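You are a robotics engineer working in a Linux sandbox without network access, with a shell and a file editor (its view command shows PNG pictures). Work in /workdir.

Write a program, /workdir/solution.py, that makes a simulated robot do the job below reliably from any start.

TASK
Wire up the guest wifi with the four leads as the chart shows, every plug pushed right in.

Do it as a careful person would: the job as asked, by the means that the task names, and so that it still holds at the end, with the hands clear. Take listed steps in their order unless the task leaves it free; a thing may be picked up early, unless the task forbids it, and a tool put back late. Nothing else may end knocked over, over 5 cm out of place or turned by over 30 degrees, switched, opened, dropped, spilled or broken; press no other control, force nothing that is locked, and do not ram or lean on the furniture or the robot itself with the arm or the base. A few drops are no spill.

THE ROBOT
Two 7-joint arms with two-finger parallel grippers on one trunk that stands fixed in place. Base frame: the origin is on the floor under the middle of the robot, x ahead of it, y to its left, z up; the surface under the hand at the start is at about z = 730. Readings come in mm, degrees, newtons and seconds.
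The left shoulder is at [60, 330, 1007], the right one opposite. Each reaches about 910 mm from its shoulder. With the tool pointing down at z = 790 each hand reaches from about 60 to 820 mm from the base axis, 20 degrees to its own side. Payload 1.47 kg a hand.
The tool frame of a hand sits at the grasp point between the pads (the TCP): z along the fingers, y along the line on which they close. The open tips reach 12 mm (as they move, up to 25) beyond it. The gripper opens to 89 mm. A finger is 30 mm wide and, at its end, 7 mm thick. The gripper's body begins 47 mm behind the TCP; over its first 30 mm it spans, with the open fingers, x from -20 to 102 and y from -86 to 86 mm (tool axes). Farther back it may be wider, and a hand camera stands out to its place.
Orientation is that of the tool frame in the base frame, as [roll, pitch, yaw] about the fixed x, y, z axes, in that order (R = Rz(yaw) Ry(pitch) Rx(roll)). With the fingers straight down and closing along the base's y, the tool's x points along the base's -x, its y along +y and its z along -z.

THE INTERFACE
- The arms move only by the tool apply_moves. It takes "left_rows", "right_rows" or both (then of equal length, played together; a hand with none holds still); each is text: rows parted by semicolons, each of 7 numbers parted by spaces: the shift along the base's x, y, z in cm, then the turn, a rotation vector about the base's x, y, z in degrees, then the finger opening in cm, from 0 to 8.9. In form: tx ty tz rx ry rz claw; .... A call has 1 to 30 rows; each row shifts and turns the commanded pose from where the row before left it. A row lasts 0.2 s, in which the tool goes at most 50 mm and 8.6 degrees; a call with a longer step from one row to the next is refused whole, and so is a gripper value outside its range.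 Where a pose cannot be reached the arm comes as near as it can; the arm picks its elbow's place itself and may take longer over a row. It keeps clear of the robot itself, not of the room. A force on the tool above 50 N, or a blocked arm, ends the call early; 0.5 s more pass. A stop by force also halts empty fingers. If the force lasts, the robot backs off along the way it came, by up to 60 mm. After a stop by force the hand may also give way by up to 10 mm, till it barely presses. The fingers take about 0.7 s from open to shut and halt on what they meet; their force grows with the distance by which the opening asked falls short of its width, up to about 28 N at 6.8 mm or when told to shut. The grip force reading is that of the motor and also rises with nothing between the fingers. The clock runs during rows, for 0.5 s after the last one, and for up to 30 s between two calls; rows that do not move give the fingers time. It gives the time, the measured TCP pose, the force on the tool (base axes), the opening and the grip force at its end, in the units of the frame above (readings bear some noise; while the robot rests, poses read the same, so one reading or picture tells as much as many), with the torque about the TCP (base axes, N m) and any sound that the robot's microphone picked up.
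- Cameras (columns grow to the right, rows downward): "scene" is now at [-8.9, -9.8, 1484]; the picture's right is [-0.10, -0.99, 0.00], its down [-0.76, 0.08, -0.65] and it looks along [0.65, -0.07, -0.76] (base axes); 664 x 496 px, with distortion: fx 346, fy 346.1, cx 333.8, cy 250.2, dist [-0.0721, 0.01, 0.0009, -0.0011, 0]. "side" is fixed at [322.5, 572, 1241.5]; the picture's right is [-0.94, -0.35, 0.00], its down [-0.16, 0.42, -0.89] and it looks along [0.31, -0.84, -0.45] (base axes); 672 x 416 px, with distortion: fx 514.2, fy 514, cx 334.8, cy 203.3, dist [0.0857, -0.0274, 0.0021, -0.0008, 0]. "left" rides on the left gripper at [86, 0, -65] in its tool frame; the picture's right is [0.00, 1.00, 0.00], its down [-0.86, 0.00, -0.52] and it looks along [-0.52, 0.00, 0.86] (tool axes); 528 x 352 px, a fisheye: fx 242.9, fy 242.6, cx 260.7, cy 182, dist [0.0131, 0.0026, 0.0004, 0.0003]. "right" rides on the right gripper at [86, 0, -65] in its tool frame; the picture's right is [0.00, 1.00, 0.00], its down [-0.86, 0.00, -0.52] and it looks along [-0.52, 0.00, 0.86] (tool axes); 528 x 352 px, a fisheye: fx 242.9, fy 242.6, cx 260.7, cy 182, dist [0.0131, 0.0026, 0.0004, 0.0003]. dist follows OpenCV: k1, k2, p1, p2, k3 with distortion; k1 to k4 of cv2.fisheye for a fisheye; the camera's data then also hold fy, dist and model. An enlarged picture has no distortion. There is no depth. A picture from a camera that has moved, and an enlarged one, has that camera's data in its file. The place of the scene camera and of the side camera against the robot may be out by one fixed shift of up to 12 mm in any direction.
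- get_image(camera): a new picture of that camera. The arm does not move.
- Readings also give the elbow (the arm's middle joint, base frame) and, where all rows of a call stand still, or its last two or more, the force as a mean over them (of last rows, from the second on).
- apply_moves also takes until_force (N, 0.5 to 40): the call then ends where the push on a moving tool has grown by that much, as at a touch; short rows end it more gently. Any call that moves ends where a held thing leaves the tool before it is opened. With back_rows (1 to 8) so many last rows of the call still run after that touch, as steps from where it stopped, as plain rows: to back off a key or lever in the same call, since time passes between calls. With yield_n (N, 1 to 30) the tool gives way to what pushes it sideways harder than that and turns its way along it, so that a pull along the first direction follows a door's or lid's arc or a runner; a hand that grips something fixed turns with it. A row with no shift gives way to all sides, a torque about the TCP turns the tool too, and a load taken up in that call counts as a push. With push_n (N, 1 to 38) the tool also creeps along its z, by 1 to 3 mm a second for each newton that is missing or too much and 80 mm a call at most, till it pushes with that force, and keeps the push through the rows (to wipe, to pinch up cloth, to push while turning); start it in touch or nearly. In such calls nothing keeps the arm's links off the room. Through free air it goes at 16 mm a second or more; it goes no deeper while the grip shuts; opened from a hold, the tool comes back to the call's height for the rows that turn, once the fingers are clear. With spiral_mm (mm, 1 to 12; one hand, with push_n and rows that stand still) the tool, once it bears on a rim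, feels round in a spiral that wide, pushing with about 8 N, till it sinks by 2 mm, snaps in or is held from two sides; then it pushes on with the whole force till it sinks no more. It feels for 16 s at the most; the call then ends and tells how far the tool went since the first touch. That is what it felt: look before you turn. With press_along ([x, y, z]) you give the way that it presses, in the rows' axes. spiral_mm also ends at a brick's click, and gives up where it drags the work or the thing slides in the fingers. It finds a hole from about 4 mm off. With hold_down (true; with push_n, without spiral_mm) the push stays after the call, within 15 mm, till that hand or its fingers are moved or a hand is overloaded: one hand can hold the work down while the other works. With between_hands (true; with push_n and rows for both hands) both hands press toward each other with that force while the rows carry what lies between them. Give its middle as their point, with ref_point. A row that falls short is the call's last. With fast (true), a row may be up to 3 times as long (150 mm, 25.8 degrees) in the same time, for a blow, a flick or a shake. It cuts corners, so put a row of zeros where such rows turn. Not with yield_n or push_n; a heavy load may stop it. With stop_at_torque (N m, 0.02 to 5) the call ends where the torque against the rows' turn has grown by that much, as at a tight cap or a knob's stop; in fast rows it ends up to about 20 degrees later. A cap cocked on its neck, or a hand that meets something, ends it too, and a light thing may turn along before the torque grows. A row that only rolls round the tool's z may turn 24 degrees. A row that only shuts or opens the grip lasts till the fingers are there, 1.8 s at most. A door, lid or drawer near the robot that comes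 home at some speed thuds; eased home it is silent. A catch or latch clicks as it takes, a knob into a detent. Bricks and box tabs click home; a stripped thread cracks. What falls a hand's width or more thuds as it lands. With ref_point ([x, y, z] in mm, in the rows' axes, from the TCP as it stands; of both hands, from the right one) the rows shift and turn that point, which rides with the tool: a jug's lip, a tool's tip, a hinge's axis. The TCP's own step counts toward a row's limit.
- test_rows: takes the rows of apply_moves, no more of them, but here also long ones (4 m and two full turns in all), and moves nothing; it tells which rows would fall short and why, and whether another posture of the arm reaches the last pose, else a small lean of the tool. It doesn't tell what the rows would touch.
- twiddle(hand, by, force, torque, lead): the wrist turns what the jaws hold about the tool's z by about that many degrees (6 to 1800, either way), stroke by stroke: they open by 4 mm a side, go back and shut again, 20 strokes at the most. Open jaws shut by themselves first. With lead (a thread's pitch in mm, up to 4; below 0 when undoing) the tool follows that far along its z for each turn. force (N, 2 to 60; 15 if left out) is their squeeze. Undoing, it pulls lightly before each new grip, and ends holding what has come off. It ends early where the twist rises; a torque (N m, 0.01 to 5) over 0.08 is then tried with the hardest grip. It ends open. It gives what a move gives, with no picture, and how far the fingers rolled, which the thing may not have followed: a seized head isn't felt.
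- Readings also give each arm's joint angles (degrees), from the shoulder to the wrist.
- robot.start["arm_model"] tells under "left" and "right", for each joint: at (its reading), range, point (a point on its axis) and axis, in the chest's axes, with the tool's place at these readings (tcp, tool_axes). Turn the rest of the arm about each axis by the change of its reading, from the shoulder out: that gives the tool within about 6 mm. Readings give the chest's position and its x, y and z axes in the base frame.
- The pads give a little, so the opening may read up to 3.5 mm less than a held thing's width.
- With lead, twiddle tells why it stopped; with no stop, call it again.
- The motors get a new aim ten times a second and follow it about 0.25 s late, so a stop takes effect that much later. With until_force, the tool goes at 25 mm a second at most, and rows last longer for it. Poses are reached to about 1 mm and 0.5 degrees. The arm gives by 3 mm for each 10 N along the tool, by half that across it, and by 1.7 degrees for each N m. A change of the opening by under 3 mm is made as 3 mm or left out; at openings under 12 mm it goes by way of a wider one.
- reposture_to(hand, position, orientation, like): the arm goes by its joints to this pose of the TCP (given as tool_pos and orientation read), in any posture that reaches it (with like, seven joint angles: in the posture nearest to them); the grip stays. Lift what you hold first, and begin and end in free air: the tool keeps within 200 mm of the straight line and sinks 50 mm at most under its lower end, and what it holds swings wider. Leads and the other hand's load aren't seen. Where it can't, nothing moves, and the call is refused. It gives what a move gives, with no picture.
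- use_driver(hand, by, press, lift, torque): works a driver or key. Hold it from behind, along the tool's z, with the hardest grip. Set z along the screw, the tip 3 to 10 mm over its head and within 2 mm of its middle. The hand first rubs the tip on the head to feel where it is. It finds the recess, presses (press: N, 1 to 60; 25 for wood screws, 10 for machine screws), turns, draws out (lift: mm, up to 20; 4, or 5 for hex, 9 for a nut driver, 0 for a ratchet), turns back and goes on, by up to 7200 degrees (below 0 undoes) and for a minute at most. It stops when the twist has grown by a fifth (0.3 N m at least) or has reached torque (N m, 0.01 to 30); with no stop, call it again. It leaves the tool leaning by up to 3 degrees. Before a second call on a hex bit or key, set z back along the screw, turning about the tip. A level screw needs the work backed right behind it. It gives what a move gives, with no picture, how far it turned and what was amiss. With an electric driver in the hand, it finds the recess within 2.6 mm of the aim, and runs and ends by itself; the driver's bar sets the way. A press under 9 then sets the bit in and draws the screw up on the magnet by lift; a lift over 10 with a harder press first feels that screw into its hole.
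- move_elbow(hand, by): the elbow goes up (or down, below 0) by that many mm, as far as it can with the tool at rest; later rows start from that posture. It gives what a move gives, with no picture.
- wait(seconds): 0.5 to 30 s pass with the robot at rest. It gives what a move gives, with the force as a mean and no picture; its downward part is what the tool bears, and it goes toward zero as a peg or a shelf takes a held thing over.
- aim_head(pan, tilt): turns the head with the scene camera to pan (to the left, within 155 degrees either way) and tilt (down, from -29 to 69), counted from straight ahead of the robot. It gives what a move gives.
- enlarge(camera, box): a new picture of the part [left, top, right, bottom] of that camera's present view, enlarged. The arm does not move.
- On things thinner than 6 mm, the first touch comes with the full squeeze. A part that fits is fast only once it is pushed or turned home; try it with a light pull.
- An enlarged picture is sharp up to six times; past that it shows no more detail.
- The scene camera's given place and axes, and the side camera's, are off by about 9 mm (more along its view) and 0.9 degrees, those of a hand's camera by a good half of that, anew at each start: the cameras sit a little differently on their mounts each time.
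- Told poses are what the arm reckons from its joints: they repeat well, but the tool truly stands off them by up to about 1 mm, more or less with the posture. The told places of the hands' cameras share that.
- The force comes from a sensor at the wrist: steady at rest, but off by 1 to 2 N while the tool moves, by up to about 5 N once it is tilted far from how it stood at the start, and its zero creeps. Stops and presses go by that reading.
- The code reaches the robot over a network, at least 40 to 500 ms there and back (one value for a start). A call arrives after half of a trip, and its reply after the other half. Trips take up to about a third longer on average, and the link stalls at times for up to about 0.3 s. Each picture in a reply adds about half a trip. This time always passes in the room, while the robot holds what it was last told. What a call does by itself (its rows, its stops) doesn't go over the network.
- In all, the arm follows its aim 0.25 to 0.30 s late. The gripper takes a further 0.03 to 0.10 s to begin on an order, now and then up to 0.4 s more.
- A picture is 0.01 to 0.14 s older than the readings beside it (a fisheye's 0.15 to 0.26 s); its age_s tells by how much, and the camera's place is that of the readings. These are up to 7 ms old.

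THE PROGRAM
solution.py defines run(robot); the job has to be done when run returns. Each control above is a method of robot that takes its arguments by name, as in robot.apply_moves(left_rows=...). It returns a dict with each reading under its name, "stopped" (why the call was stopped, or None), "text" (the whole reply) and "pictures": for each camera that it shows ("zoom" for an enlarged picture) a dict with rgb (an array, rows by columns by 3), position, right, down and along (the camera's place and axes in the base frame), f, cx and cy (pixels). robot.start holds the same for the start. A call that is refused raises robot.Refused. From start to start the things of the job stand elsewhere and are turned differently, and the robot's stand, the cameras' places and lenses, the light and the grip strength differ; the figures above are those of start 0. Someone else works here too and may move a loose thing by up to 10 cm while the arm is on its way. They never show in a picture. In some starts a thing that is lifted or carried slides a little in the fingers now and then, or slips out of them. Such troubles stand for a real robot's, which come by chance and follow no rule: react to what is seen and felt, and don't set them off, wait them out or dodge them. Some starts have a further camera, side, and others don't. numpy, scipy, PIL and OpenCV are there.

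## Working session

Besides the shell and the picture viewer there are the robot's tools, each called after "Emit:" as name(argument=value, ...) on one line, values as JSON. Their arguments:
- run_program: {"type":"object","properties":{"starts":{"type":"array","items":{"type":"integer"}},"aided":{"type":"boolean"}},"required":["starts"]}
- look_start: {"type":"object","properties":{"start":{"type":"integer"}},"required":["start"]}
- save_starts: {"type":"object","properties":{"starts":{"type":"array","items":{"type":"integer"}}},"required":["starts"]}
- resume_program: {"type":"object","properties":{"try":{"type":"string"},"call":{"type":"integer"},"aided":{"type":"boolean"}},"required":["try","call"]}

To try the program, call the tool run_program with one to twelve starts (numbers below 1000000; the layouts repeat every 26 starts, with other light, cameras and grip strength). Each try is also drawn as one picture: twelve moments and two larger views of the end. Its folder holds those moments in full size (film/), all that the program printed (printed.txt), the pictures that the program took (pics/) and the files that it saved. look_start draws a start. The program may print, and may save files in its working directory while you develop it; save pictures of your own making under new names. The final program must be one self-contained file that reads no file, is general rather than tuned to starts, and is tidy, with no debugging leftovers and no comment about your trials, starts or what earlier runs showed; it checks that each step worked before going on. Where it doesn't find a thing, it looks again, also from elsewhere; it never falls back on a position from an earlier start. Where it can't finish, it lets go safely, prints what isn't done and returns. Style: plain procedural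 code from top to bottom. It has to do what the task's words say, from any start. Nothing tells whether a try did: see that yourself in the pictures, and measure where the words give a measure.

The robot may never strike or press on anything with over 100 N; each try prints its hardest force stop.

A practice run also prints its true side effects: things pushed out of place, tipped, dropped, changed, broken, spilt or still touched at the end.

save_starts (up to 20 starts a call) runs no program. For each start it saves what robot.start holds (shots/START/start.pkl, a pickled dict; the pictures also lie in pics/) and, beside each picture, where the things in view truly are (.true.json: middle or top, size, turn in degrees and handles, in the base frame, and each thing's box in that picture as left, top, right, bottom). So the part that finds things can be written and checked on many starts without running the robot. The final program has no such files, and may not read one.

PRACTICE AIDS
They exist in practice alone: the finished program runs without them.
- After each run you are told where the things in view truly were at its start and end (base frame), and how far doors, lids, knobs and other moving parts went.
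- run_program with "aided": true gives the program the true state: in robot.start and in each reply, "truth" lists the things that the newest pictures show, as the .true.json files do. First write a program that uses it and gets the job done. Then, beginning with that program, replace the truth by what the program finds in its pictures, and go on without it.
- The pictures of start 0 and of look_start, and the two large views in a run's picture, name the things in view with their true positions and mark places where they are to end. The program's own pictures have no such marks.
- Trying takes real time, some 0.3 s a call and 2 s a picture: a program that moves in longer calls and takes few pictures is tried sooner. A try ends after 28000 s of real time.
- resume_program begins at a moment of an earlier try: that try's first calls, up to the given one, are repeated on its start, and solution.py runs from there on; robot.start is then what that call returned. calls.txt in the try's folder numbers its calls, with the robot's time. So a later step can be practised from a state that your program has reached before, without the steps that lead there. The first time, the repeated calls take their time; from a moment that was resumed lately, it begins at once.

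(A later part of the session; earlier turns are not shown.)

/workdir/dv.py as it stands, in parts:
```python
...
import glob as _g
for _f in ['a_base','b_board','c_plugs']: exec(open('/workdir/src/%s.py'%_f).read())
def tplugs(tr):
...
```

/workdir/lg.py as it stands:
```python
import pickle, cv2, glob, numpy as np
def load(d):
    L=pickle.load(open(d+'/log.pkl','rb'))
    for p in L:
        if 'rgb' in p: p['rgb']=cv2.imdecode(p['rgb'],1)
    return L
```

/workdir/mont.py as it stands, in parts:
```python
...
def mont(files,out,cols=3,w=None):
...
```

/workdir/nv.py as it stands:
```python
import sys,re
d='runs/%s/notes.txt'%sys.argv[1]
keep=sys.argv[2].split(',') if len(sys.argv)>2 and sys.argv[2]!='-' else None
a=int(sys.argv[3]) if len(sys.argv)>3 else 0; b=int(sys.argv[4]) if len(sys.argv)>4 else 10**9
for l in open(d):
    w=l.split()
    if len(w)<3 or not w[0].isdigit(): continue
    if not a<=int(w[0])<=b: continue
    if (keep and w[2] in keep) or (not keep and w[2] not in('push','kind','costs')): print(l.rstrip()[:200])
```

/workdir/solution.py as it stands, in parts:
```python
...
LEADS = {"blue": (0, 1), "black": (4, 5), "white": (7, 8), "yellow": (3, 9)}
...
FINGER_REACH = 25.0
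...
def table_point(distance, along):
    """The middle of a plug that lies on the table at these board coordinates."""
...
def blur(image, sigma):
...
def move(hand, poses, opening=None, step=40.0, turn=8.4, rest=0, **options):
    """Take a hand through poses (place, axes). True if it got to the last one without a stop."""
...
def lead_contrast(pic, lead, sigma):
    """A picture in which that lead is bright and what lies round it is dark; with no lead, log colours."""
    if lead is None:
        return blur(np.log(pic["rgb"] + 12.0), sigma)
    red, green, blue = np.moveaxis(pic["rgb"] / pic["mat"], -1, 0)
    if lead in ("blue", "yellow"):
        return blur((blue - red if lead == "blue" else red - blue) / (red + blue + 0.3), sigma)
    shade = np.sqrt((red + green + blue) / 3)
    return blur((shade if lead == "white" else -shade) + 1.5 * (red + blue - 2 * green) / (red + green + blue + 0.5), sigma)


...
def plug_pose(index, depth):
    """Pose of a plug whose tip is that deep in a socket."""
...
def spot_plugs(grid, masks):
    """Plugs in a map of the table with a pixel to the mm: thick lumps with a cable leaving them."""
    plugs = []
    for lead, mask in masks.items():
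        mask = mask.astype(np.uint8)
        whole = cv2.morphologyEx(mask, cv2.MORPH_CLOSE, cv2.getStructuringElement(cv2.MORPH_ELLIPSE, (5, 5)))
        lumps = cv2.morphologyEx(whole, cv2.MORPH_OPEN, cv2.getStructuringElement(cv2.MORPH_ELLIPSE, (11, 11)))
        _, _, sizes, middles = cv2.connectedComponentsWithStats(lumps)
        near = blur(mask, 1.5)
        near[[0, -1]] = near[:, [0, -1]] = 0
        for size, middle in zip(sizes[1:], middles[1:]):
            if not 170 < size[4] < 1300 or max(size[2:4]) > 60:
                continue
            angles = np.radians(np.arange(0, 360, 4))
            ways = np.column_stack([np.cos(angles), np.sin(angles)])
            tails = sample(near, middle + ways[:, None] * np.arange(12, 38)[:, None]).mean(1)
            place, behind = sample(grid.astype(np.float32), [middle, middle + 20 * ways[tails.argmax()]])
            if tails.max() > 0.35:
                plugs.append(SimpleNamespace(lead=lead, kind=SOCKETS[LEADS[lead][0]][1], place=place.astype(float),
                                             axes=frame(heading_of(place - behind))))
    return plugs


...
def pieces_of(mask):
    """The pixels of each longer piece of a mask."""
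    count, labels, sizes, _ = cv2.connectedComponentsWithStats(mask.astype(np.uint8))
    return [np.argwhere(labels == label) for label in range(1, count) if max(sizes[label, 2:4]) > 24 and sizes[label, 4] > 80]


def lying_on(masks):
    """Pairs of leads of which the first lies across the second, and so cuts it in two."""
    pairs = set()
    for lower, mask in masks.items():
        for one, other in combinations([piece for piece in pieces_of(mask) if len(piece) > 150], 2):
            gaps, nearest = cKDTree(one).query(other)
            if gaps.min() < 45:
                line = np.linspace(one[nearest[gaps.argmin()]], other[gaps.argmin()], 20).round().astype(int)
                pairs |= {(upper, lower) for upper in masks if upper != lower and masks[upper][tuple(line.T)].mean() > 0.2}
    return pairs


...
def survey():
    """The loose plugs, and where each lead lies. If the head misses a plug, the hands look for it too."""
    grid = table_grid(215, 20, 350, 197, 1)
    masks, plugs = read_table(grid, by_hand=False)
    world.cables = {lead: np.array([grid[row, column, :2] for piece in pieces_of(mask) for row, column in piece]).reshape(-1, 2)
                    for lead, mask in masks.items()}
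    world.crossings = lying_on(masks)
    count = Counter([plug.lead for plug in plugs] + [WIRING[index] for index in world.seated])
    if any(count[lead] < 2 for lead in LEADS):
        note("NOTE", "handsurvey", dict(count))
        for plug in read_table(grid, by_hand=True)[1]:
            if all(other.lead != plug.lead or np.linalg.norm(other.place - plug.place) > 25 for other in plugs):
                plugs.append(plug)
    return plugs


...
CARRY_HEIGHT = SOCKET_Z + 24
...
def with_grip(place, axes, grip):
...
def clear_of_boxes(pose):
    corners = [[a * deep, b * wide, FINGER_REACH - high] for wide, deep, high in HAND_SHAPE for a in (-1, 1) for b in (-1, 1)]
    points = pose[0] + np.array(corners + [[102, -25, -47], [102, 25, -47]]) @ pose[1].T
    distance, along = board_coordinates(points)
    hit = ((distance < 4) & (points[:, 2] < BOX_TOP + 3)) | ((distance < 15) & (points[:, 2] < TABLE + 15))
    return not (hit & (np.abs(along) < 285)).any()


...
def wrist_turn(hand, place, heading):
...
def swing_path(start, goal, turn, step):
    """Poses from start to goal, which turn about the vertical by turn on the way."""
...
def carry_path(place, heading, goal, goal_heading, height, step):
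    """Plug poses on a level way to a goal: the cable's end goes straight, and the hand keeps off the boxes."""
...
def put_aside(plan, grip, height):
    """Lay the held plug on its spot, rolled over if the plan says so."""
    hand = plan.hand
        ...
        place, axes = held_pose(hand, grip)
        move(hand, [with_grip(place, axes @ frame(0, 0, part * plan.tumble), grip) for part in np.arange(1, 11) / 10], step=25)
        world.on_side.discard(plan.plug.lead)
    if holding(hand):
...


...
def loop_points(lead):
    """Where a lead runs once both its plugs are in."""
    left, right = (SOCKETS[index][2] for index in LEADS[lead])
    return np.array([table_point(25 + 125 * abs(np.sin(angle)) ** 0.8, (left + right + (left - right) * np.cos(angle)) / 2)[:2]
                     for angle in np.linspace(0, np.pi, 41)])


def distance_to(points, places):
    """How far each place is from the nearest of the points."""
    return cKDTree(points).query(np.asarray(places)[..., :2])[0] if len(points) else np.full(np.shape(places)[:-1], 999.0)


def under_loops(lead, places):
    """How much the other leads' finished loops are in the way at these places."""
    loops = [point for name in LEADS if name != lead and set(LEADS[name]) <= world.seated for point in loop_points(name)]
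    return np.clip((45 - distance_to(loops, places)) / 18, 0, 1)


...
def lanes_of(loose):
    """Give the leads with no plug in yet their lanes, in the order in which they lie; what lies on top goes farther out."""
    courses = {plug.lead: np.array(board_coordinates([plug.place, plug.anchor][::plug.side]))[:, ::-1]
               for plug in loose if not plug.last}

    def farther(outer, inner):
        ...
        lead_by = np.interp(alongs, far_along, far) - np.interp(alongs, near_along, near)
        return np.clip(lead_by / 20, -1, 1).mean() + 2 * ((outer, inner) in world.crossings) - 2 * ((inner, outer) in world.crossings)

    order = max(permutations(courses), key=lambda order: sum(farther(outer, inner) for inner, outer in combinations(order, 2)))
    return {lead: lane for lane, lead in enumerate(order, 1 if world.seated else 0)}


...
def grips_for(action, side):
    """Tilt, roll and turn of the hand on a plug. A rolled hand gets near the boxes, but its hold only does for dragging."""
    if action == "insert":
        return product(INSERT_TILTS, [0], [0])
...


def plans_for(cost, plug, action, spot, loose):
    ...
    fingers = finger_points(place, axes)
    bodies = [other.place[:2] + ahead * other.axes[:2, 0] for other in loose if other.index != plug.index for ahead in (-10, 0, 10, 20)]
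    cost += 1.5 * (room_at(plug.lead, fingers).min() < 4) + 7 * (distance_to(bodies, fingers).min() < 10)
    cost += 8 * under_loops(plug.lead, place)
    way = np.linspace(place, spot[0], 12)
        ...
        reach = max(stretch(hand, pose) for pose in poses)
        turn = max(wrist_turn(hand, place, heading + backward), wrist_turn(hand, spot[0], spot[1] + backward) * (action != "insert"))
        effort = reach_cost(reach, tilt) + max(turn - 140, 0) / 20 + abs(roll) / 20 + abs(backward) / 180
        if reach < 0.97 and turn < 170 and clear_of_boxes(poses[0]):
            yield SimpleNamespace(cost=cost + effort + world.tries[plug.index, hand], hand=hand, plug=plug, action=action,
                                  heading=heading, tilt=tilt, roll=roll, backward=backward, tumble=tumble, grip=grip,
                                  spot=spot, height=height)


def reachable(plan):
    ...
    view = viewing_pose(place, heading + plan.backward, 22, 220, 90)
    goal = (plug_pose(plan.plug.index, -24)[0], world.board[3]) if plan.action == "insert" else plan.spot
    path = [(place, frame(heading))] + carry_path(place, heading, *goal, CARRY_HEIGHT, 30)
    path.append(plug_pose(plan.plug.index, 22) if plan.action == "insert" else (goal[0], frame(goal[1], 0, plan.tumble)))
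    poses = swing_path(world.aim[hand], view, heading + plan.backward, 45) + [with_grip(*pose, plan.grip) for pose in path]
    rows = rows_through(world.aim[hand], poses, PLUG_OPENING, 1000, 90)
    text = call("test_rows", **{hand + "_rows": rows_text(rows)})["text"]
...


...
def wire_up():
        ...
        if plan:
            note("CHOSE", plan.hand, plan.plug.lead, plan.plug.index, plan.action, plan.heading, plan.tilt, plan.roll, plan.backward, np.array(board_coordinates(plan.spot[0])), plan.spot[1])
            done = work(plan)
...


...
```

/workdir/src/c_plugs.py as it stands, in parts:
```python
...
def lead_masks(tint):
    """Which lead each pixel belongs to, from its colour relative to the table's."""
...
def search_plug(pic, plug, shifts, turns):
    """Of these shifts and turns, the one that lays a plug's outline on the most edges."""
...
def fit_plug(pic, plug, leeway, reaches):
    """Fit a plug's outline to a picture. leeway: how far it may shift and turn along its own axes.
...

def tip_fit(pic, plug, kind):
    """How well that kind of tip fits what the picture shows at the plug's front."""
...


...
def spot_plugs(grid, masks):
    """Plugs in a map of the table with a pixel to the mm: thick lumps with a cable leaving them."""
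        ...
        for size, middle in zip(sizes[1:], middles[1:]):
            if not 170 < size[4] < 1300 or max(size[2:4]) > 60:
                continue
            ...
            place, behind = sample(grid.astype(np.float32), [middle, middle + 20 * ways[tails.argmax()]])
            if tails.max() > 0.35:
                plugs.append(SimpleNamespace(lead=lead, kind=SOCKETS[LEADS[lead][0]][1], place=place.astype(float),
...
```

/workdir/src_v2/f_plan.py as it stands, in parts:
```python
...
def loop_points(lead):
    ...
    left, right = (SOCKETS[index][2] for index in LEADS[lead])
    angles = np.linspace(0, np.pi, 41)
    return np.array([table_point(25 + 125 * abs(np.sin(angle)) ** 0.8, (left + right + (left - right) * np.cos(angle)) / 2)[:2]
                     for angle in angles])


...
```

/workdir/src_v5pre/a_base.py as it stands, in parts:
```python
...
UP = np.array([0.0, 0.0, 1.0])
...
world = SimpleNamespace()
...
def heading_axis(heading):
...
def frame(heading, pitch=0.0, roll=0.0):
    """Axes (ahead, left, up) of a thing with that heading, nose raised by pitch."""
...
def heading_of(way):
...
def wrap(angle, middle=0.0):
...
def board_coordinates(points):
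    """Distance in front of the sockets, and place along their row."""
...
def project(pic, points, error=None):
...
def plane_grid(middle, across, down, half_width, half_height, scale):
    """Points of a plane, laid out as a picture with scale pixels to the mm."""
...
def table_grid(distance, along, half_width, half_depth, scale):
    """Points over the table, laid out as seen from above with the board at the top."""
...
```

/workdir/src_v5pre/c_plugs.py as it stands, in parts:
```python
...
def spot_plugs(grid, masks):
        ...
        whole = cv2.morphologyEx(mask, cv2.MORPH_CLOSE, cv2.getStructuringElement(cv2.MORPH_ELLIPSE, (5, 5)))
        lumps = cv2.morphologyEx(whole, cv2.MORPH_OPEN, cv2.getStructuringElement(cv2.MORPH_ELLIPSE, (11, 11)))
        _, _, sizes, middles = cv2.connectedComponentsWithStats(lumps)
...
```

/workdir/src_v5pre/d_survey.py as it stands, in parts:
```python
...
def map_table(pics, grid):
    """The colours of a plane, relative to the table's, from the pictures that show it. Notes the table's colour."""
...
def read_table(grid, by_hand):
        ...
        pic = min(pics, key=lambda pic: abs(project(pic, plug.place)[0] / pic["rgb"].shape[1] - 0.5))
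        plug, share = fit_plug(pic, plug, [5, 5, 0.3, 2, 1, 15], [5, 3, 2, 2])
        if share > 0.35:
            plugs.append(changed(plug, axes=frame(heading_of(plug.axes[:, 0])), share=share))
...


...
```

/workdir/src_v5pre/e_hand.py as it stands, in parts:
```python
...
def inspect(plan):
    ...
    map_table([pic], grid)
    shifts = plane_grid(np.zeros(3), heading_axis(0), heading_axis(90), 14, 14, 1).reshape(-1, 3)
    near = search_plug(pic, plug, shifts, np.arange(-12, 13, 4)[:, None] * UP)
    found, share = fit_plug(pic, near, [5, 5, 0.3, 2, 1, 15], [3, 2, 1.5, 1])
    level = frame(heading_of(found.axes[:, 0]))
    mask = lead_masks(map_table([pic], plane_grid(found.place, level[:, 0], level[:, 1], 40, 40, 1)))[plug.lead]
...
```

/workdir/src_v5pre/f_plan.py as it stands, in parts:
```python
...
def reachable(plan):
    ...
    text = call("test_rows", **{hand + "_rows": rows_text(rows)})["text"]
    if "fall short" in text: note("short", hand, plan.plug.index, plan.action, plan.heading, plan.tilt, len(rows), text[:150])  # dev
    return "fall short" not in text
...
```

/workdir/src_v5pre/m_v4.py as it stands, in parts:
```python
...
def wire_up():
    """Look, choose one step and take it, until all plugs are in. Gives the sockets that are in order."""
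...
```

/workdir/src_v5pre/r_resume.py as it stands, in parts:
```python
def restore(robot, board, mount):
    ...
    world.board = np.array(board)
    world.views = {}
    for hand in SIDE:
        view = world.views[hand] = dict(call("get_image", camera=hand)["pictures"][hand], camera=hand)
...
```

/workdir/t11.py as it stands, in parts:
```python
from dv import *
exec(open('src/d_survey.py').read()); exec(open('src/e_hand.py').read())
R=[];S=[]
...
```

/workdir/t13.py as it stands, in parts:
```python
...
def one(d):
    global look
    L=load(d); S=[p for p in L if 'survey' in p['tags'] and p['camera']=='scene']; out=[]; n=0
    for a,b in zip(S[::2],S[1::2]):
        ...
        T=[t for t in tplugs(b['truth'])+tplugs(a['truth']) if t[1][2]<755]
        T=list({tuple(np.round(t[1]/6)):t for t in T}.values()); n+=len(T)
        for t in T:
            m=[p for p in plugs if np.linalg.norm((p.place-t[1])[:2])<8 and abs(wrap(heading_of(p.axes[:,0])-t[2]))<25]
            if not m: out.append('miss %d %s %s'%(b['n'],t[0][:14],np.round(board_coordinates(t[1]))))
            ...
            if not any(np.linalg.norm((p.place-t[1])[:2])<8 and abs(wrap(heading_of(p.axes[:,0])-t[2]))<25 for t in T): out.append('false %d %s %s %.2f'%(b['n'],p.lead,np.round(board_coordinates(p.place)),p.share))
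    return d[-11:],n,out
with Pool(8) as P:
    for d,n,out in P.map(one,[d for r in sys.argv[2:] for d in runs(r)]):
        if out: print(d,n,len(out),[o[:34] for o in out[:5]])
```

```bash
cd /workdir && cat > t14.py <<'EOF'
import sys
from dv import *
for f in ['d_survey']: exec(open('src/%s.py'%f).read())
def note(*a): pass
ims=[]
for arg in sys.argv[1:]:
    d,n,dist,al=arg.split(':'); n=int(n)
    L=load('runs/'+d); S=[p for p in L if 'survey' in p['tags'] and p['camera']=='scene']
    a,b=[x for x in zip(S[::2],S[1::2]) if x[1]['n']<=n][-1]
    world.mount=a['mount']; world.board=a['board']
    grid=table_grid(215, 20, 350, 197, 1)
    top=map_table([a,b],grid); masks=lead_masks(top)
    for p in spot_plugs(grid,masks):
        pic=min([a,b], key=lambda pic: abs(project(pic, p.place)[0] / pic["rgb"].shape[1] - 0.5))
        q,share=fit_plug(pic, p, [5, 5, 0.3, 2, 1, 15], [5, 3, 2, 2])
        print(p.lead,np.round(board_coordinates(p.place)),round(heading_of(p.axes[:,0])),'->',np.round(board_coordinates(q.place)),round(heading_of(q.axes[:,0])),round(share,2))
    r=int(float(dist)-18); c=int(370-float(al))
    col={'blue':(255,0,0),'black':(0,0,0),'white':(255,255,255),'yellow':(0,255,255)}
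    im=np.full(top.shape,120,np.uint8)
    for k in masks: im[masks[k]]=col[k]
    for x in (np.clip(top[...,::-1]*120,0,255).astype(np.uint8),im):
        ims.append(cv2.resize(x[max(r-50,0):max(r-50,0)+100,c-50:c+50],(400,400),interpolation=cv2.INTER_NEAREST))
mont(ims,'v/a.png',4,400)
EOF
python3 t14.py 022_start59:580:60:-230 022_start47:429:60:46
```

```text
blue [306. 286.] 90 -> [306. 287.] 90 0.89
blue [308. -15.] -90 -> [307. -17.] -91 0.94
black [261. 143.] 90 -> [261. 145.] 89 0.95
black [ 262. -146.] -90 -> [ 263. -149.] -92 0.87
white [  45. -242.] -22 -> [  35. -245.] -15 0.23
blue [65. 41.] -42 -> [62. 38.] -45 0.41
```

View /workdir/v/a.png

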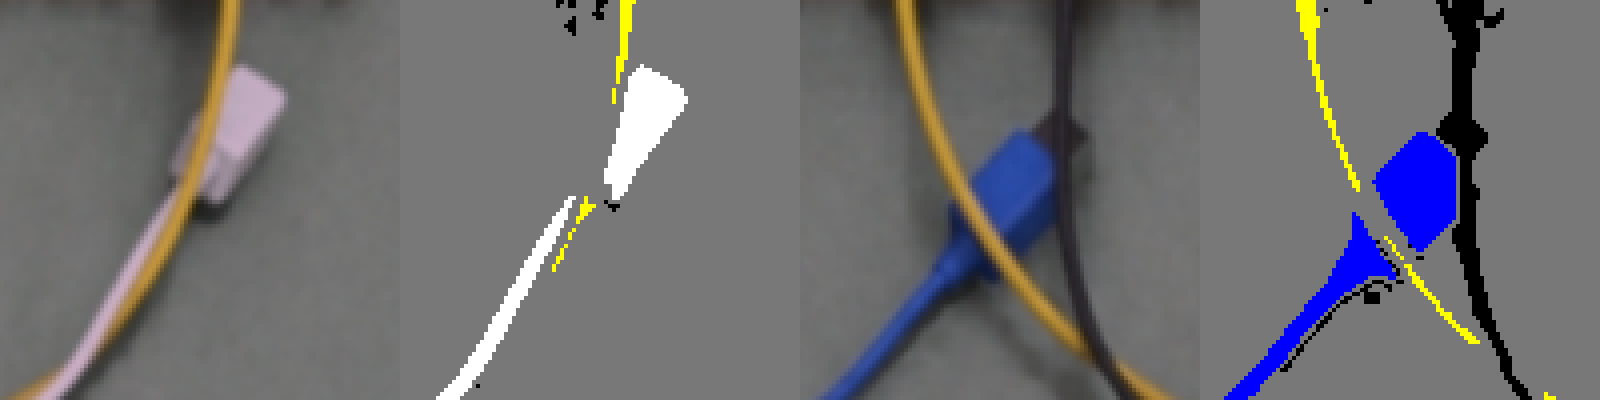

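```bash
cd /workdir && cp src_v5pre/c_plugs.py src/c_plugs.py && python3 - <<'EOF'
p='t14.py'; s=open(p).read()
s=s.replace("        q,share=fit_plug(pic, p, [5, 5, 0.3, 2, 1, 15], [5, 3, 2, 2])\n","""        sh=plane_grid(np.zeros(3), heading_axis(0), heading_axis(90), 12, 12, 1).reshape(-1, 3)
        q=search_plug(pic,p,sh,np.arange(-16, 17, 4)[:, None] * UP)
        q,share=fit_plug(pic, q, [5, 5, 0.3, 2, 1, 15], [3, 2, 2])
""")
s+="print([(t[0],np.round(board_coordinates(t[1])),round(t[2])) for t in tplugs(a['truth']) if t[1][2]<755])\n"
open(p,'w').write(s)
EOF
python3 t14.py 022_start59:580:60:-230;python3 t14.py  022_start47:429:60:46
```

```text
blue [306. 286.] 90 -> [306. 287.] 90 0.9
blue [308. -15.] -90 -> [307. -17.] -91 0.96
black [261. 143.] 90 -> [261. 145.] 89 0.94
black [ 262. -146.] -90 -> [ 263. -149.] -89 0.9
white [  45. -242.] -22 -> [  51. -236.] -34 0.83
[('blue network plug', array([310., 286.]), 91), ('blue network plug', array([309., -18.]), -91), ('black round plug', array([264., 144.]), 90), ('black round plug', array([ 263., -149.]), -92), ('white small usb plug', array([  52., -235.]), -34)]
blue [65. 41.] -42 -> [70. 45.] -37 0.63
[('blue network plug', array([70., 46.]), -43)]
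```

```bash
cd /workdir && python3 - <<'EOF'
p='src/c_plugs.py'; s=open(p).read()
s=s.replace('''def tip_fit(''','''def locate_plug(pic, plug):
    """Find a lying plug near where it is thought to be. Gives what fit_plug gives."""
    shifts = plane_grid(np.zeros(3), heading_axis(0), heading_axis(90), 14, 14, 1).reshape(-1, 3)
    near = search_plug(pic, plug, shifts, np.arange(-16, 17, 4)[:, None] * UP)
    return fit_plug(pic, near, [5, 5, 0.3, 2, 1, 15], [3, 2, 1.5, 1])


def tip_fit(''')
open(p,'w').write(s)
p='src/d_survey.py'; s=open(p).read()
s=s.replace("fit_plug(pic, plug, [5, 5, 0.3, 2, 1, 15], [5, 3, 2, 2])","locate_plug(pic, plug)")
open(p,'w').write(s)
p='src/e_hand.py'; s=open(p).read()
a=s.index("    shifts = plane_grid(np.zeros(3)"); b=s.index("    level = frame(")
s=s[:a]+"    found, share = locate_plug(pic, plug)\n"+s[b:]
open(p,'w').write(s)
p='t13.py'; s=open(p).read()
s=s.replace("abs(wrap(heading_of(p.axes[:,0])-t[2]))<25","(abs(wrap(heading_of(p.axes[:,0])-t[2]))<25 or ('white' in t[0] and int(d.split('start')[1])%26==7))")
s=s.replace("    return d[-11:],n,out","    return d[-11:],n,out,sh").replace("out=[]; n=0","out=[]; n=0; sh=[]").replace("n+=len(T)","n+=len(T); sh+=[p.share for p in plugs]")
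s=s.replace("for d,n,out in P.map","SH=[]\n    for d,n,out,sh in P.map").replace("        if out: print","        SH+=sh\n        if out: print")
s+="print(len(SH),np.round(np.percentile(SH,[0,1,5,50]),2))\n"
open(p,'w').write(s)
EOF
ls runs | cut -c1-3 | uniq -c | tr '\n' ' '; time python3 t13.py src 018 019 020 021 022
```

```text
      1 002       1 004       1 005       1 006       1 007       1 008       1 009       1 010      12 011       4 012       3 013      10 014      12 015      10 016       1 017       1 018       1 019       1 020      12 021       8 022 /018_start1 0 16 ['false 6 blue [308. 284.] 0.95', 'false 6 blue [310. -19.] 0.96', 'false 6 black [266. 143.] 0.95', 'false 6 black [ 266. -149.] 0.94', 'false 6 white [220.  58.] 0.98']
019_start22 0 8 ['false 6 blue [262. 279.] 1.00', 'false 6 blue [266. -26.] 0.99', 'false 6 black [307. 143.] 0.94', 'false 6 black [ 308. -152.] 0.97', 'false 6 white [219.  60.] 0.99']
020_start24 0 8 ['false 6 blue [309. 283.] 0.98', 'false 6 blue [310. -20.] 0.96', 'false 6 black [220. 143.] 0.92', 'false 6 black [ 224. -150.] 0.94', 'false 6 white [ 265. -233.] 0.77']
022_start59 215 16 ['miss 788 white small us [  52. -23', 'miss 814 white small us [  52. -23', 'miss 839 white small us [  51. -23', 'miss 865 white small us [  51. -23', 'miss 890 white small us [  51. -23']
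2157 [0.72 0.84 0.9  0.96]
real	1m41.975s
user	3m12.316s
sys	0m4.150s
```

```bash
cd /workdir && python3 t14.py 022_start59:790:60:-230 022_start59:900:60:-230; rm -rf /tmp/s9; mkdir /tmp/s9; cp src/*.py /tmp/s9; sed -i 's/MORPH_ELLIPSE, (11, 11)/MORPH_ELLIPSE, (9, 9)/' /tmp/s9/c_plugs.py; python3 t13.py /tmp/s9 021 022
```

```text
[('white small usb plug', array([  51., -234.]), -31)]
022_start59 215 12 ['miss 623 white small us [  52. -23', 'miss 665 white small us [  52. -23', 'miss 839 white small us [  51. -23', 'miss 890 white small us [  51. -23', 'miss 990 white small us [  51. -23']
2129 [0.71 0.83 0.9  0.97]
```

View /workdir/v/a.png

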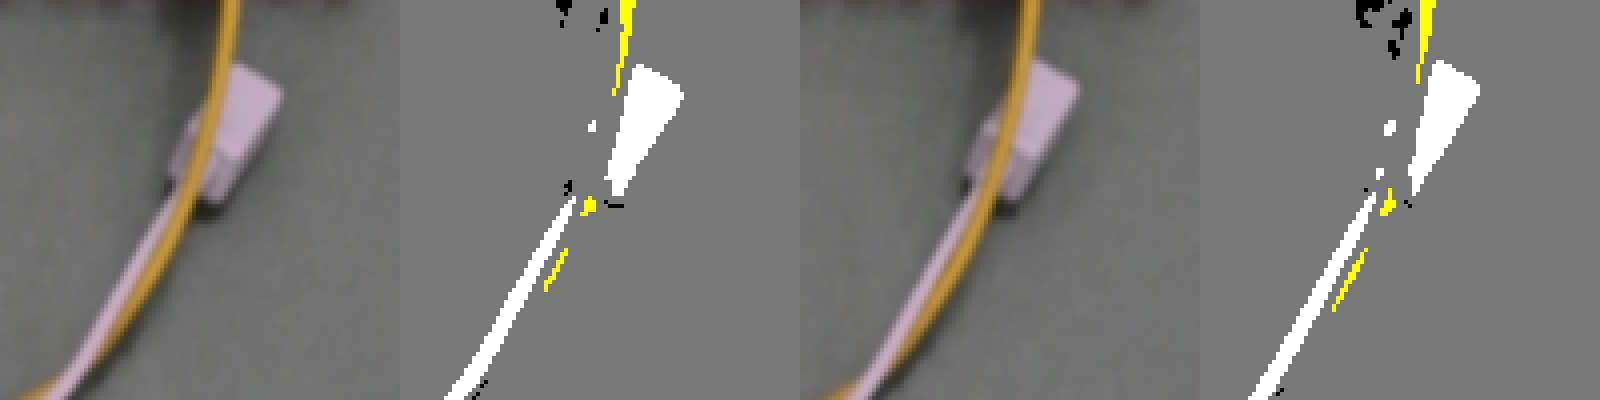

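```bash
cd /workdir && sed -i 's/if not 170 < size\[4\]/if not 110 < size[4]/; s/tails.max() > 0.35/tails.max() > 0.25/' /tmp/s9/c_plugs.py && sed -i 's/        if share > 0.35:/        if share > 0.5:/' /tmp/s9/d_survey.py && python3 t13.py /tmp/s9 021 022; python3 - <<'EOF'
from lg import *
import glob
for r in ['011','012','013','014','015','016']:
    d=sorted(glob.glob('/workdir/runs/%s_start*'%r))[0]
    try:
        L=pickle.load(open(d+'/log.pkl','rb')); print(r,len(L),L[-1].get('truth') is not None,sum('survey' in p['tags'] for p in L))
    except Exception as e: print(r,e)
EOF
```

```text
2141 [0.71 0.82 0.9  0.96]
011 14 True 0
012 64 True 26
013 25 False 2
014 84 False 36
015 13 False 2
016 96 True 36
```

```bash
cd /workdir && cp /tmp/s9/c_plugs.py /tmp/s9/d_survey.py src/ && python3 t13.py src 012 016 && (cat src/r_resume.py; python3 st.py 022_start59; sed -n '1,/^def run/p' src/m_v4.py | head -n -1; cat <<'EOF'
def run(robot):
    restore(robot, *STATE)
    world.seated = {3, 9, 7}
    print(wire_up())
EOF
) > src/m_x5.py && ./mk.sh m_x5
```

```text
1403 [0.71 0.77 0.84 0.96]
```

Emit:
resume_program(try="022_start59", call=580, aided=true)

```text
start 59: the program ran to its end; ended at 2899 s after 1131 calls; force stops 0; side effects: none; picture: runs/023_start59/film.png
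truly, at the start (base frame, mm): blue lead middle [473.0, 127.0, 734.0]; blue network plug middle [446.0, 279.0, 737.0], turned 9.0 degrees; blue network plug middle [498.0, -24.0, 737.0], turned -169.0 degrees; black lead middle [479.0, -4.0, 733.0]; black round plug middle [503.0, 141.0, 737.0], turned -10.0 degrees; black round plug middle [453.0, -148.0, 737.0], turned 170.0 degrees; white lead middle [554.0, -93.0, 737.0]; white usb plug middle [569.0, 49.0, 738.0], turned 46.0 degrees; white small usb plug middle [595.0, -228.0, 738.0], turned -161.0 degrees; yellow lead middle [570.0, -67.0, 733.0]; yellow network plug middle [607.0, 164.0, 737.0], turned -9.0 degrees; yellow network plug middle [531.0, -297.0, 737.0], turned 174.0 degrees; short pale slat middle [590.0, 311.0, 740.0], turned -1.0 degrees
truly, at the end (base frame, mm): blue lead middle [568.0, 142.0, 767.0]; blue network plug middle [653.0, 182.0, 776.0], turned -90.0 degrees; blue network plug middle [652.0, 105.0, 777.0], turned -90.0 degrees; black lead middle [571.0, -43.0, 766.0]; black round plug middle [651.0, -15.0, 776.0], turned -90.0 degrees; black round plug middle [651.0, -78.0, 776.0], turned -90.0 degrees; white lead middle [553.0, -183.0, 749.0]; white usb plug middle [649.0, -156.0, 777.0], turned -92.0 degrees; white small usb plug middle [590.0, -268.0, 739.0], turned -124.0 degrees; yellow lead middle [560.0, -130.0, 749.0]; yellow network plug middle [652.0, 25.0, 776.0], turned -89.0 degrees; yellow network plug middle [651.0, -269.0, 777.0], turned -87.0 degrees; short red slat middle [478.0, 520.0, 740.0], turned -90.0 degrees; short pale slat middle [595.0, 403.0, 740.0], turned 1.0 degrees; short red slat middle [600.0, 357.0, 740.0], turned 0.0 degrees; short pale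 slat middle [590.0, 311.0, 740.0], turned -1.0 degrees
{0, 1, 3, 4, 5, 7, 9}
```

```bash
cd /workdir; python3 nv.py 023_start59 CHOSE,SURVEY,costs,inspect,touch,closed,blocked,carried,NOTE 0 480 | cut -c1-170 | head -70
```

```text
6 1025 SURVEY 0 ((0 (306 287) 91) (1 (307 -17) -91) (4 (261 145) 89) (5 (263 -149) -86) (8 (51 -236) -34))
6 1025 costs 8tug:7.9 8ins:9.2 5ins:9.3 4ins:9.3 5asi:13.0 4asi:13.1 8dra:13.2 8asi:13.9
7 1025 CHOSE right white 8 tug 2.49 15 0 0 [162.1 -117.2] 2.49
14 1040 touch [0.8 0.1 -0.2] [0.2 0.0 0.6]
16 1043 closed 2.40
26 1056 SURVEY 1 ((0 (306 287) 90) (1 (307 -17) -91) (4 (261 145) 89) (5 (263 -148) -92) (8 (51 -236) -31))
26 1056 costs 5ins:9.3 4ins:9.3 8ins:10.0 8tug:11.1 5asi:13.0 4asi:13.1 8dra:13.9 8asi:14.6
27 1056 CHOSE right black 5 insert -91.83 10 0 0 [220.0 -150.3] -82.37
29 1062 inspect black round [2.3 -2.6 -5.9] -92.25 1.00 0.00 1.00
35 1073 touch [0.2 -0.4 -0.0] [-0.3 -0.7 0.9]
37 1076 closed 16.00 27.90 [0.2 -0.1 1.0] [-0.6 -0.6 0.8]
38 1088 carried True  [0.4 0.0 0.5] 16.00 (-2.50 33.40 32.10 104.50 -32.90 41.20 48.40)
65 1124 SURVEY 2 ((0 (306 287) 91) (1 (307 -17) -91) (4 (241 121) 129) (8 (51 -236) -32))
65 1124 costs 4ins:1.3 4asi:5.2 4tug:7.2 1ins:9.3 8ins:10.0 0ins:10.8 8tug:11.1 0asi:13.0
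66 1124 CHOSE right black 4 insert 128.93 10 0 0 [222.0 114.0] 124.69
68 1130 inspect black round [1.4 3.1 -5.2] 129.19 0.96 0.00 1.00
74 1143 touch [-0.4 -0.2 -0.2] [0.2 -0.4 1.9]
76 1146 closed 16.00 27.50 [0.4 -0.1 0.4] [0.1 -0.6 1.4]
77 1157 carried True  [0.2 -0.5 0.9] 16.00 (73.80 49.50 -54.00 94.80 43.90 49.90 6.10)
101 1188 SURVEY 3 ((0 (306 287) 90) (1 (307 -17) -91) (8 (51 -236) -31))
101 1188 costs 0ins:9.2 1ins:9.3 8ins:10.0 8tug:11.1 0asi:13.0 1asi:13.1 8dra:13.9 8asi:14.6
102 1188 CHOSE left blue 0 insert 90.48 10 0 0 [220.0 280.0] 73.30
104 1193 inspect blue network [-2.0 2.6 -5.6] 91.26 0.98 0.00 1.00
109 1204 touch [0.6 -0.3 -0.2] [-0.1 -0.7 0.4]
111 1206 closed 16.00 27.50 [0.4 -0.2 0.6] [-0.2 -0.5 -0.3]
112 1220 carried True  [-0.5 -0.7 -0.5] 16.00 (-34.10 37.70 55.70 112.40 -49.80 44.90 49.10)
138 1253 SURVEY 4 ((1 (255 70) -131) (8 (51 -236) -31))
138 1253 costs 1ins:1.3 1asi:5.1 1tug:7.1 8ins:10.0 8tug:11.1 8dra:13.9 8asi:14.7
139 1253 CHOSE left blue 1 insert -131.43 10 0 0 [234.0 78.0] -125.31
141 1259 inspect blue network [0.5 -2.9 -5.4] -131.98 0.98 0.00 1.00
147 1271 touch [-0.5 0.3 -0.7] [-0.3 -0.7 -0.3]
149 1274 closed 16.00 28.00 [-0.7 0.5 0.5] [-0.1 -0.6 -0.1]
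150 1285 carried True  [-0.3 -0.3 0.0] 16.00 (48.20 29.70 -26.40 109.00 14.20 35.50 14.80)
184 1328 SURVEY 5 ((8 (51 -236) -32))
184 1328 costs 8ins:10.0 8tug:11.1 8dra:13.9 8asi:14.7
185 1328 CHOSE right white 8 insert -31.70 10 0 0 [198.0 -246.0] -125.31
187 1332 inspect white small [-2.2 -1.2 0.1] -31.53 0.47 0.00 0.83
189 1337 blocked stopped in row 13 (right hand): the force on the tool changed by as much as was asked; the commanded pose now lies on the row's line, as far along as the
197 1346 SURVEY 6 ((8 (48 -236) -30))
197 1346 costs 8tug:11.2 8ins:13.2 8dra:14.7 8asi:15.4
198 1346 CHOSE left white 8 tug 2.40 15 0 0 [162.4 -116.5] 2.40
204 1363 touch [0.1 0.4 -1.1] [-0.4 -0.3 0.3]
206 1366 closed 2.40
216 1379 SURVEY 7 ((8 (48 -236) -30))
216 1379 costs 8ins:13.2 8tug:14.4 8dra:14.7 8asi:15.4
217 1379 CHOSE right white 8 insert -29.83 10 0 0 [198.0 -246.0] -125.31
219 1383 inspect white small [-3.6 -1.9 0.1] -30.45 0.35 0.00 0.86
221 1387 blocked stopped in row 12 (right hand): the force on the tool changed by as much as was asked; the commanded pose now lies on the row's line, as far along as the
229 1396 SURVEY 8 ((8 (48 -236) -30))
229 1396 costs 8tug:14.4 8dra:15.4 8asi:16.2 8ins:16.5
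230 1396 CHOSE left white 8 tug 0.76 15 0 0 [162.1 -115.8] 0.76
237 1414 touch [0.6 0.1 -1.0] [-0.5 -0.1 0.6]
239 1416 closed 2.40
249 1430 SURVEY 9 ((8 (49 -236) -29))
249 1430 costs 8dra:15.7 8asi:16.2 8ins:16.5 8tug:17.6
250 1430 CHOSE right white 8 drag -29.22 0 27 0 [100.0 -235.7] -117.03
252 1434 inspect white small [-3.2 -2.0 0.1] -30.43 0.29 0.00 0.85
256 1446 touch [0.3 0.8 -1.1] [-0.4 -0.5 2.0]
258 1448 closed 0.00 22.60 [0.7 0.3 3.6] [-1.9 -0.1 5.9]
266 1459 SURVEY 10 ((8 (47 -227) -30))
266 1459 costs 8asi:16.9 8ins:17.2 8tug:17.5 8dra:19.0
267 1459 CHOSE right white 8 aside -30.37 15 0 0 [198.0 -246.0] -125.31
269 1464 inspect white small [-2.2 -1.4 -0.1] -31.92 0.02 0.00 0.90
271 1468 blocked stopped in row 13 (right hand): the force on the tool changed by as much as was asked; the commanded pose now lies on the row's line, as far along as the
279 1477 NOTE handsurvey {'blue': 2, 'yellow': 2, 'black': 2, 'white': 1}
285 1488 SURVEY 11 ((8 (48 -230) -30))
285 1488 costs 8tug:17.5 8ins:18.0 8dra:19.7 8asi:20.2
286 1488 CHOSE left white 8 tug -4.46 15 0 0 [161.5 -107.1] -4.46
293 1506 touch [0.1 -0.1 -1.4] [-0.6 0.3 0.5]
295 1508 closed 2.40
```

```bash
cd /workdir && cat > mkfinal.py <<'EOF'
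import re, ast, sys
parts=[open('/workdir/src/%s.py'%f).read() for f in ['a_base','b_board','c_plugs','d_survey','e_hand','f_plan','m_v4']]
lines=[l for p in parts for l in (p.strip('\n')+'\n\n\n').split('\n')[:-1] if not l.lstrip().startswith('note(') and not l.endswith('# dev')]
s=re.sub(r'\n{4,}','\n\n\n','\n'.join(lines)).rstrip('\n')+'\n'
open('/workdir/solution.py','w').write(s)
t=ast.parse(s)
names=[n for n in ast.walk(t) if isinstance(n,ast.Name)]
loaded={n.id for n in names if isinstance(n.ctx,ast.Load)}
import builtins
defined={n.id for n in names if isinstance(n.ctx,ast.Store)}|{a.arg for n in ast.walk(t) if isinstance(n,ast.arguments) for a in n.args+[x for x in (n.vararg,n.kwarg) if x]}
top={n.name for n in ast.walk(t) if isinstance(n,ast.FunctionDef)}|{(a.asname or a.name) for n in t.body if isinstance(n,(ast.Import,ast.ImportFrom)) for a in n.names}
print('undefined',loaded-defined-top-set(dir(builtins)))
print('unused top',(top|{x.id for n in t.body if isinstance(n,ast.Assign) for x in n.targets if isinstance(x,ast.Name)})-loaded)
for f in t.body:
    if isinstance(f,ast.FunctionDef):
        ns=[n for n in ast.walk(f) if isinstance(n,ast.Name)]
        un=({n.id for n in ns if isinstance(n.ctx,ast.Store)}|{a.arg for a in f.args.args})-{n.id for n in ns if isinstance(n.ctx,ast.Load)}-{'_'}
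        if un: print('unused in',f.name,un)
print(len(s.split('\n')),'lines; long:',[(i+1,len(l)) for i,l in enumerate(s.split('\n')) if len(l)>120])
print('notes left:',[l for l in s.split('\n') if 'note' in l.lower()])
EOF
python3 mkfinal.py
```

```text
undefined {'refusal'}
unused top set()
1248 lines; long: [(430, 124), (604, 126), (615, 123), (641, 128), (698, 126), (928, 127), (992, 127), (998, 122), (1003, 121), (1046, 124), (1054, 134), (1056, 127), (1137, 124), (1155, 136), (1167, 133), (1170, 122), (1181, 121), (1182, 123)]
notes left: ['    """The colours of a plane, relative to the table\'s, from the pictures that show it. Notes the table\'s colour."""']
```

```bash
cd /workdir && python3 - <<'EOF'
def sub(f,*pairs):
    p='src/%s.py'%f; s=open(p).read()
    for a,b in pairs:
        assert s.count(a)==1,(f,a,s.count(a))
        s=s.replace(a,b)
    open(p,'w').write(s)
sub('c_plugs',("""    return blur((shade if lead == "white" else -shade) + 1.5 * (red + blue - 2 * green) / (red + green + blue + 0.5), sigma)
""","""    not_green = (red + blue - 2 * green) / (red + green + blue + 0.5)
    return blur((shade if lead == "white" else -shade) + 1.5 * not_green, sigma)
"""))
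sub('d_survey',("""    return [np.argwhere(labels == label) for label in range(1, count) if max(sizes[label, 2:4]) > 24 and sizes[label, 4] > 80]
""","""    return [np.argwhere(labels == label) for label in range(1, count)
            if max(sizes[label, 2:4]) > 24 and sizes[label, 4] > 80]
"""),("""                pairs |= {(upper, lower) for upper in masks if upper != lower and masks[upper][tuple(line.T)].mean() > 0.2}
""","""                pairs |= {(upper, lower) for upper in masks
                          if upper != lower and masks[upper][tuple(line.T)].mean() > 0.2}
"""),("""    world.cables = {lead: np.array([grid[row, column, :2] for piece in pieces_of(mask) for row, column in piece]).reshape(-1, 2)
                    for lead, mask in masks.items()}
""","""    for lead, mask in masks.items():
        points = [grid[row, column, :2] for piece in pieces_of(mask) for row, column in piece]
        world.cables[lead] = np.reshape(points, (-1, 2))
"""),("""from the pictures that show it. Notes the table's colour.\"\"\"""","""which each picture keeps under "mat".\"\"\""""))
sub('a_base',("""    world.views = {}
""","""    world.cables = {}                                    # where each lead lies
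    world.crossings = set()                              # pairs of leads of which the first lies on the second
    world.views = {}                                     # each camera's data; a hand camera's in its tool's frame
"""))
sub('e_hand',("""    corners = [[a * deep, b * wide, FINGER_REACH - high] for wide, deep, high in HAND_SHAPE for a in (-1, 1) for b in (-1, 1)]
""","""    corners = [[a * deep, b * wide, FINGER_REACH - high]
               for wide, deep, high in HAND_SHAPE for a, b in product((-1, 1), (-1, 1))]
"""),("""        move(hand, [with_grip(place, axes @ frame(0, 0, part * plan.tumble), grip) for part in np.arange(1, 11) / 10], step=25)
""","""        rolls = plan.tumble * np.arange(1, 11) / 10
        move(hand, [with_grip(place, axes @ frame(0, 0, roll), grip) for roll in rolls], step=25)
"""))
sub('f_plan',("""    return np.array([table_point(25 + 125 * abs(np.sin(angle)) ** 0.8, (left + right + (left - right) * np.cos(angle)) / 2)[:2]
                     for angle in np.linspace(0, np.pi, 41)])
""","""    angles = np.linspace(0, np.pi, 41)
    distances, alongs = 25 + 125 * np.abs(np.sin(angles)) ** 0.8, (left + right + (left - right) * np.cos(angles)) / 2
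    return np.array([table_point(distance, along)[:2] for distance, along in zip(distances, alongs)])
"""),("""    return cKDTree(points).query(np.asarray(places)[..., :2])[0] if len(points) else np.full(np.shape(places)[:-1], 999.0)
""","""    if not len(points):
        return np.full(np.shape(places)[:-1], 999.0)
    return cKDTree(points).query(np.asarray(places)[..., :2])[0]
"""),("""    loops = [point for name in LEADS if name != lead and set(LEADS[name]) <= world.seated for point in loop_points(name)]
""","""    finished = [name for name in LEADS if name != lead and set(LEADS[name]) <= world.seated]
    loops = [point for name in finished for point in loop_points(name)]
"""),("""    \"\"\"Give the leads with no plug in yet their lanes, in the order in which they lie; what lies on top goes farther out.\"\"\"
""","""    \"\"\"Lanes for the leads with no plug in yet, in the order in which they lie; what lies on top goes farther out.\"\"\"
"""),("""        return np.clip(lead_by / 20, -1, 1).mean() + 2 * ((outer, inner) in world.crossings) - 2 * ((inner, outer) in world.crossings)

    order = max(permutations(courses), key=lambda order: sum(farther(outer, inner) for inner, outer in combinations(order, 2)))
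""","""        on_top = ((outer, inner) in world.crossings) - ((inner, outer) in world.crossings)
        return np.clip(lead_by / 20, -1, 1).mean() + 2 * on_top

    order = max(permutations(courses),
                key=lambda order: sum(farther(outer, inner) for inner, outer in combinations(order, 2)))
"""),("""    \"\"\"Tilt, roll and turn of the hand on a plug. A rolled hand gets near the boxes, but its hold only does for dragging.\"\"\"
""","""    \"\"\"Tilt, roll and turn of the hand on a plug. A rolled hand gets near the boxes, but only does for dragging.\"\"\"
"""),("""    bodies = [other.place[:2] + ahead * other.axes[:2, 0] for other in loose if other.index != plug.index for ahead in (-10, 0, 10, 20)]
""","""    bodies = [other.place[:2] + ahead * other.axes[:2, 0]
              for other in loose if other.index != plug.index for ahead in (-10, 0, 10, 20)]
"""),("""        turn = max(wrist_turn(hand, place, heading + backward), wrist_turn(hand, spot[0], spot[1] + backward) * (action != "insert"))
""","""        turn = max(wrist_turn(hand, place, heading + backward),
                   wrist_turn(hand, spot[0], spot[1] + backward) * (action != "insert"))
"""),("""            yield SimpleNamespace(cost=cost + effort + world.tries[plug.index, hand], hand=hand, plug=plug, action=action,
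                                  heading=heading, tilt=tilt, roll=roll, backward=backward, tumble=tumble, grip=grip,
                                  spot=spot, height=height)
""","""            yield SimpleNamespace(cost=cost + effort + world.tries[plug.index, hand], action=action, hand=hand,
                                  plug=plug, heading=heading, tilt=tilt, roll=roll, backward=backward, grip=grip,
                                  tumble=tumble, spot=spot, height=height)
"""),("""    goal = (plug_pose(plan.plug.index, -24)[0], world.board[3]) if plan.action == "insert" else plan.spot
    path = [(place, frame(heading))] + carry_path(place, heading, *goal, CARRY_HEIGHT, 30)
    path.append(plug_pose(plan.plug.index, 22) if plan.action == "insert" else (goal[0], frame(goal[1], 0, plan.tumble)))
    poses = swing_path(world.aim[hand], view, heading + plan.backward, 45) + [with_grip(*pose, plan.grip) for pose in path]
""","""    if plan.action == "insert":
        goal, end = (plug_pose(plan.plug.index, -24)[0], world.board[3]), plug_pose(plan.plug.index, 22)
    else:
        goal, end = plan.spot, (plan.spot[0], frame(plan.spot[1], 0, plan.tumble))
    path = [(place, frame(heading))] + carry_path(place, heading, *goal, CARRY_HEIGHT, 30) + [end]
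    poses = swing_path(world.aim[hand], view, heading + plan.backward, 45)
    poses += [with_grip(*pose, plan.grip) for pose in path]
"""))
s=open('src/r_resume.py').read().replace("    world.views = {}\n","    world.views, world.cables = {}, {}\n"); open('src/r_resume.py','w').write(s)
EOF
python3 mkfinal.py && cp solution.py final_v5.py && rm -rf src_v5 && cp -r src src_v5 && grep -n "plan.roll\|plan.tilt" solution.py | head
```

```text
undefined {'refusal'}
unused top set()
1267 lines; long: []
notes left: []
822:        if world.now[hand + "_opening"] < (16.6 if plan.roll == 0 else 20.0):
825:    return ((offset if plan.roll else offset * [1, 0, 1]), plan.grip[1]) if holding(hand) else None
980:        if plan.roll == 0:
```

```bash
cd /workdir && sed -i 's/heading=heading, tilt=tilt, roll=roll/heading=heading, roll=roll/; s/plan.heading, plan.tilt, len(rows)/plan.heading, len(rows)/' src/f_plan.py && sed -i 's/plan.heading, plan.tilt, plan.roll/plan.heading, 0, plan.roll/' src/m_v4.py && python3 mkfinal.py && cp solution.py final_v5.py && rm -rf src_v5 && cp -r src src_v5 && md5sum solution.py && python3 -c "
for n in [1014,1015,1016,1018,1019,1021,1024,1029,1035,1036,1038,1039]: print(n%26,end=' ')"
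```

```text
undefined {'refusal'}
unused top set()
1267 lines; long: []
notes left: []
002bbf6064c14e401b3465f24082c456  solution.py
0 1 2 4 5 7 10 15 21 22 24 25 
```

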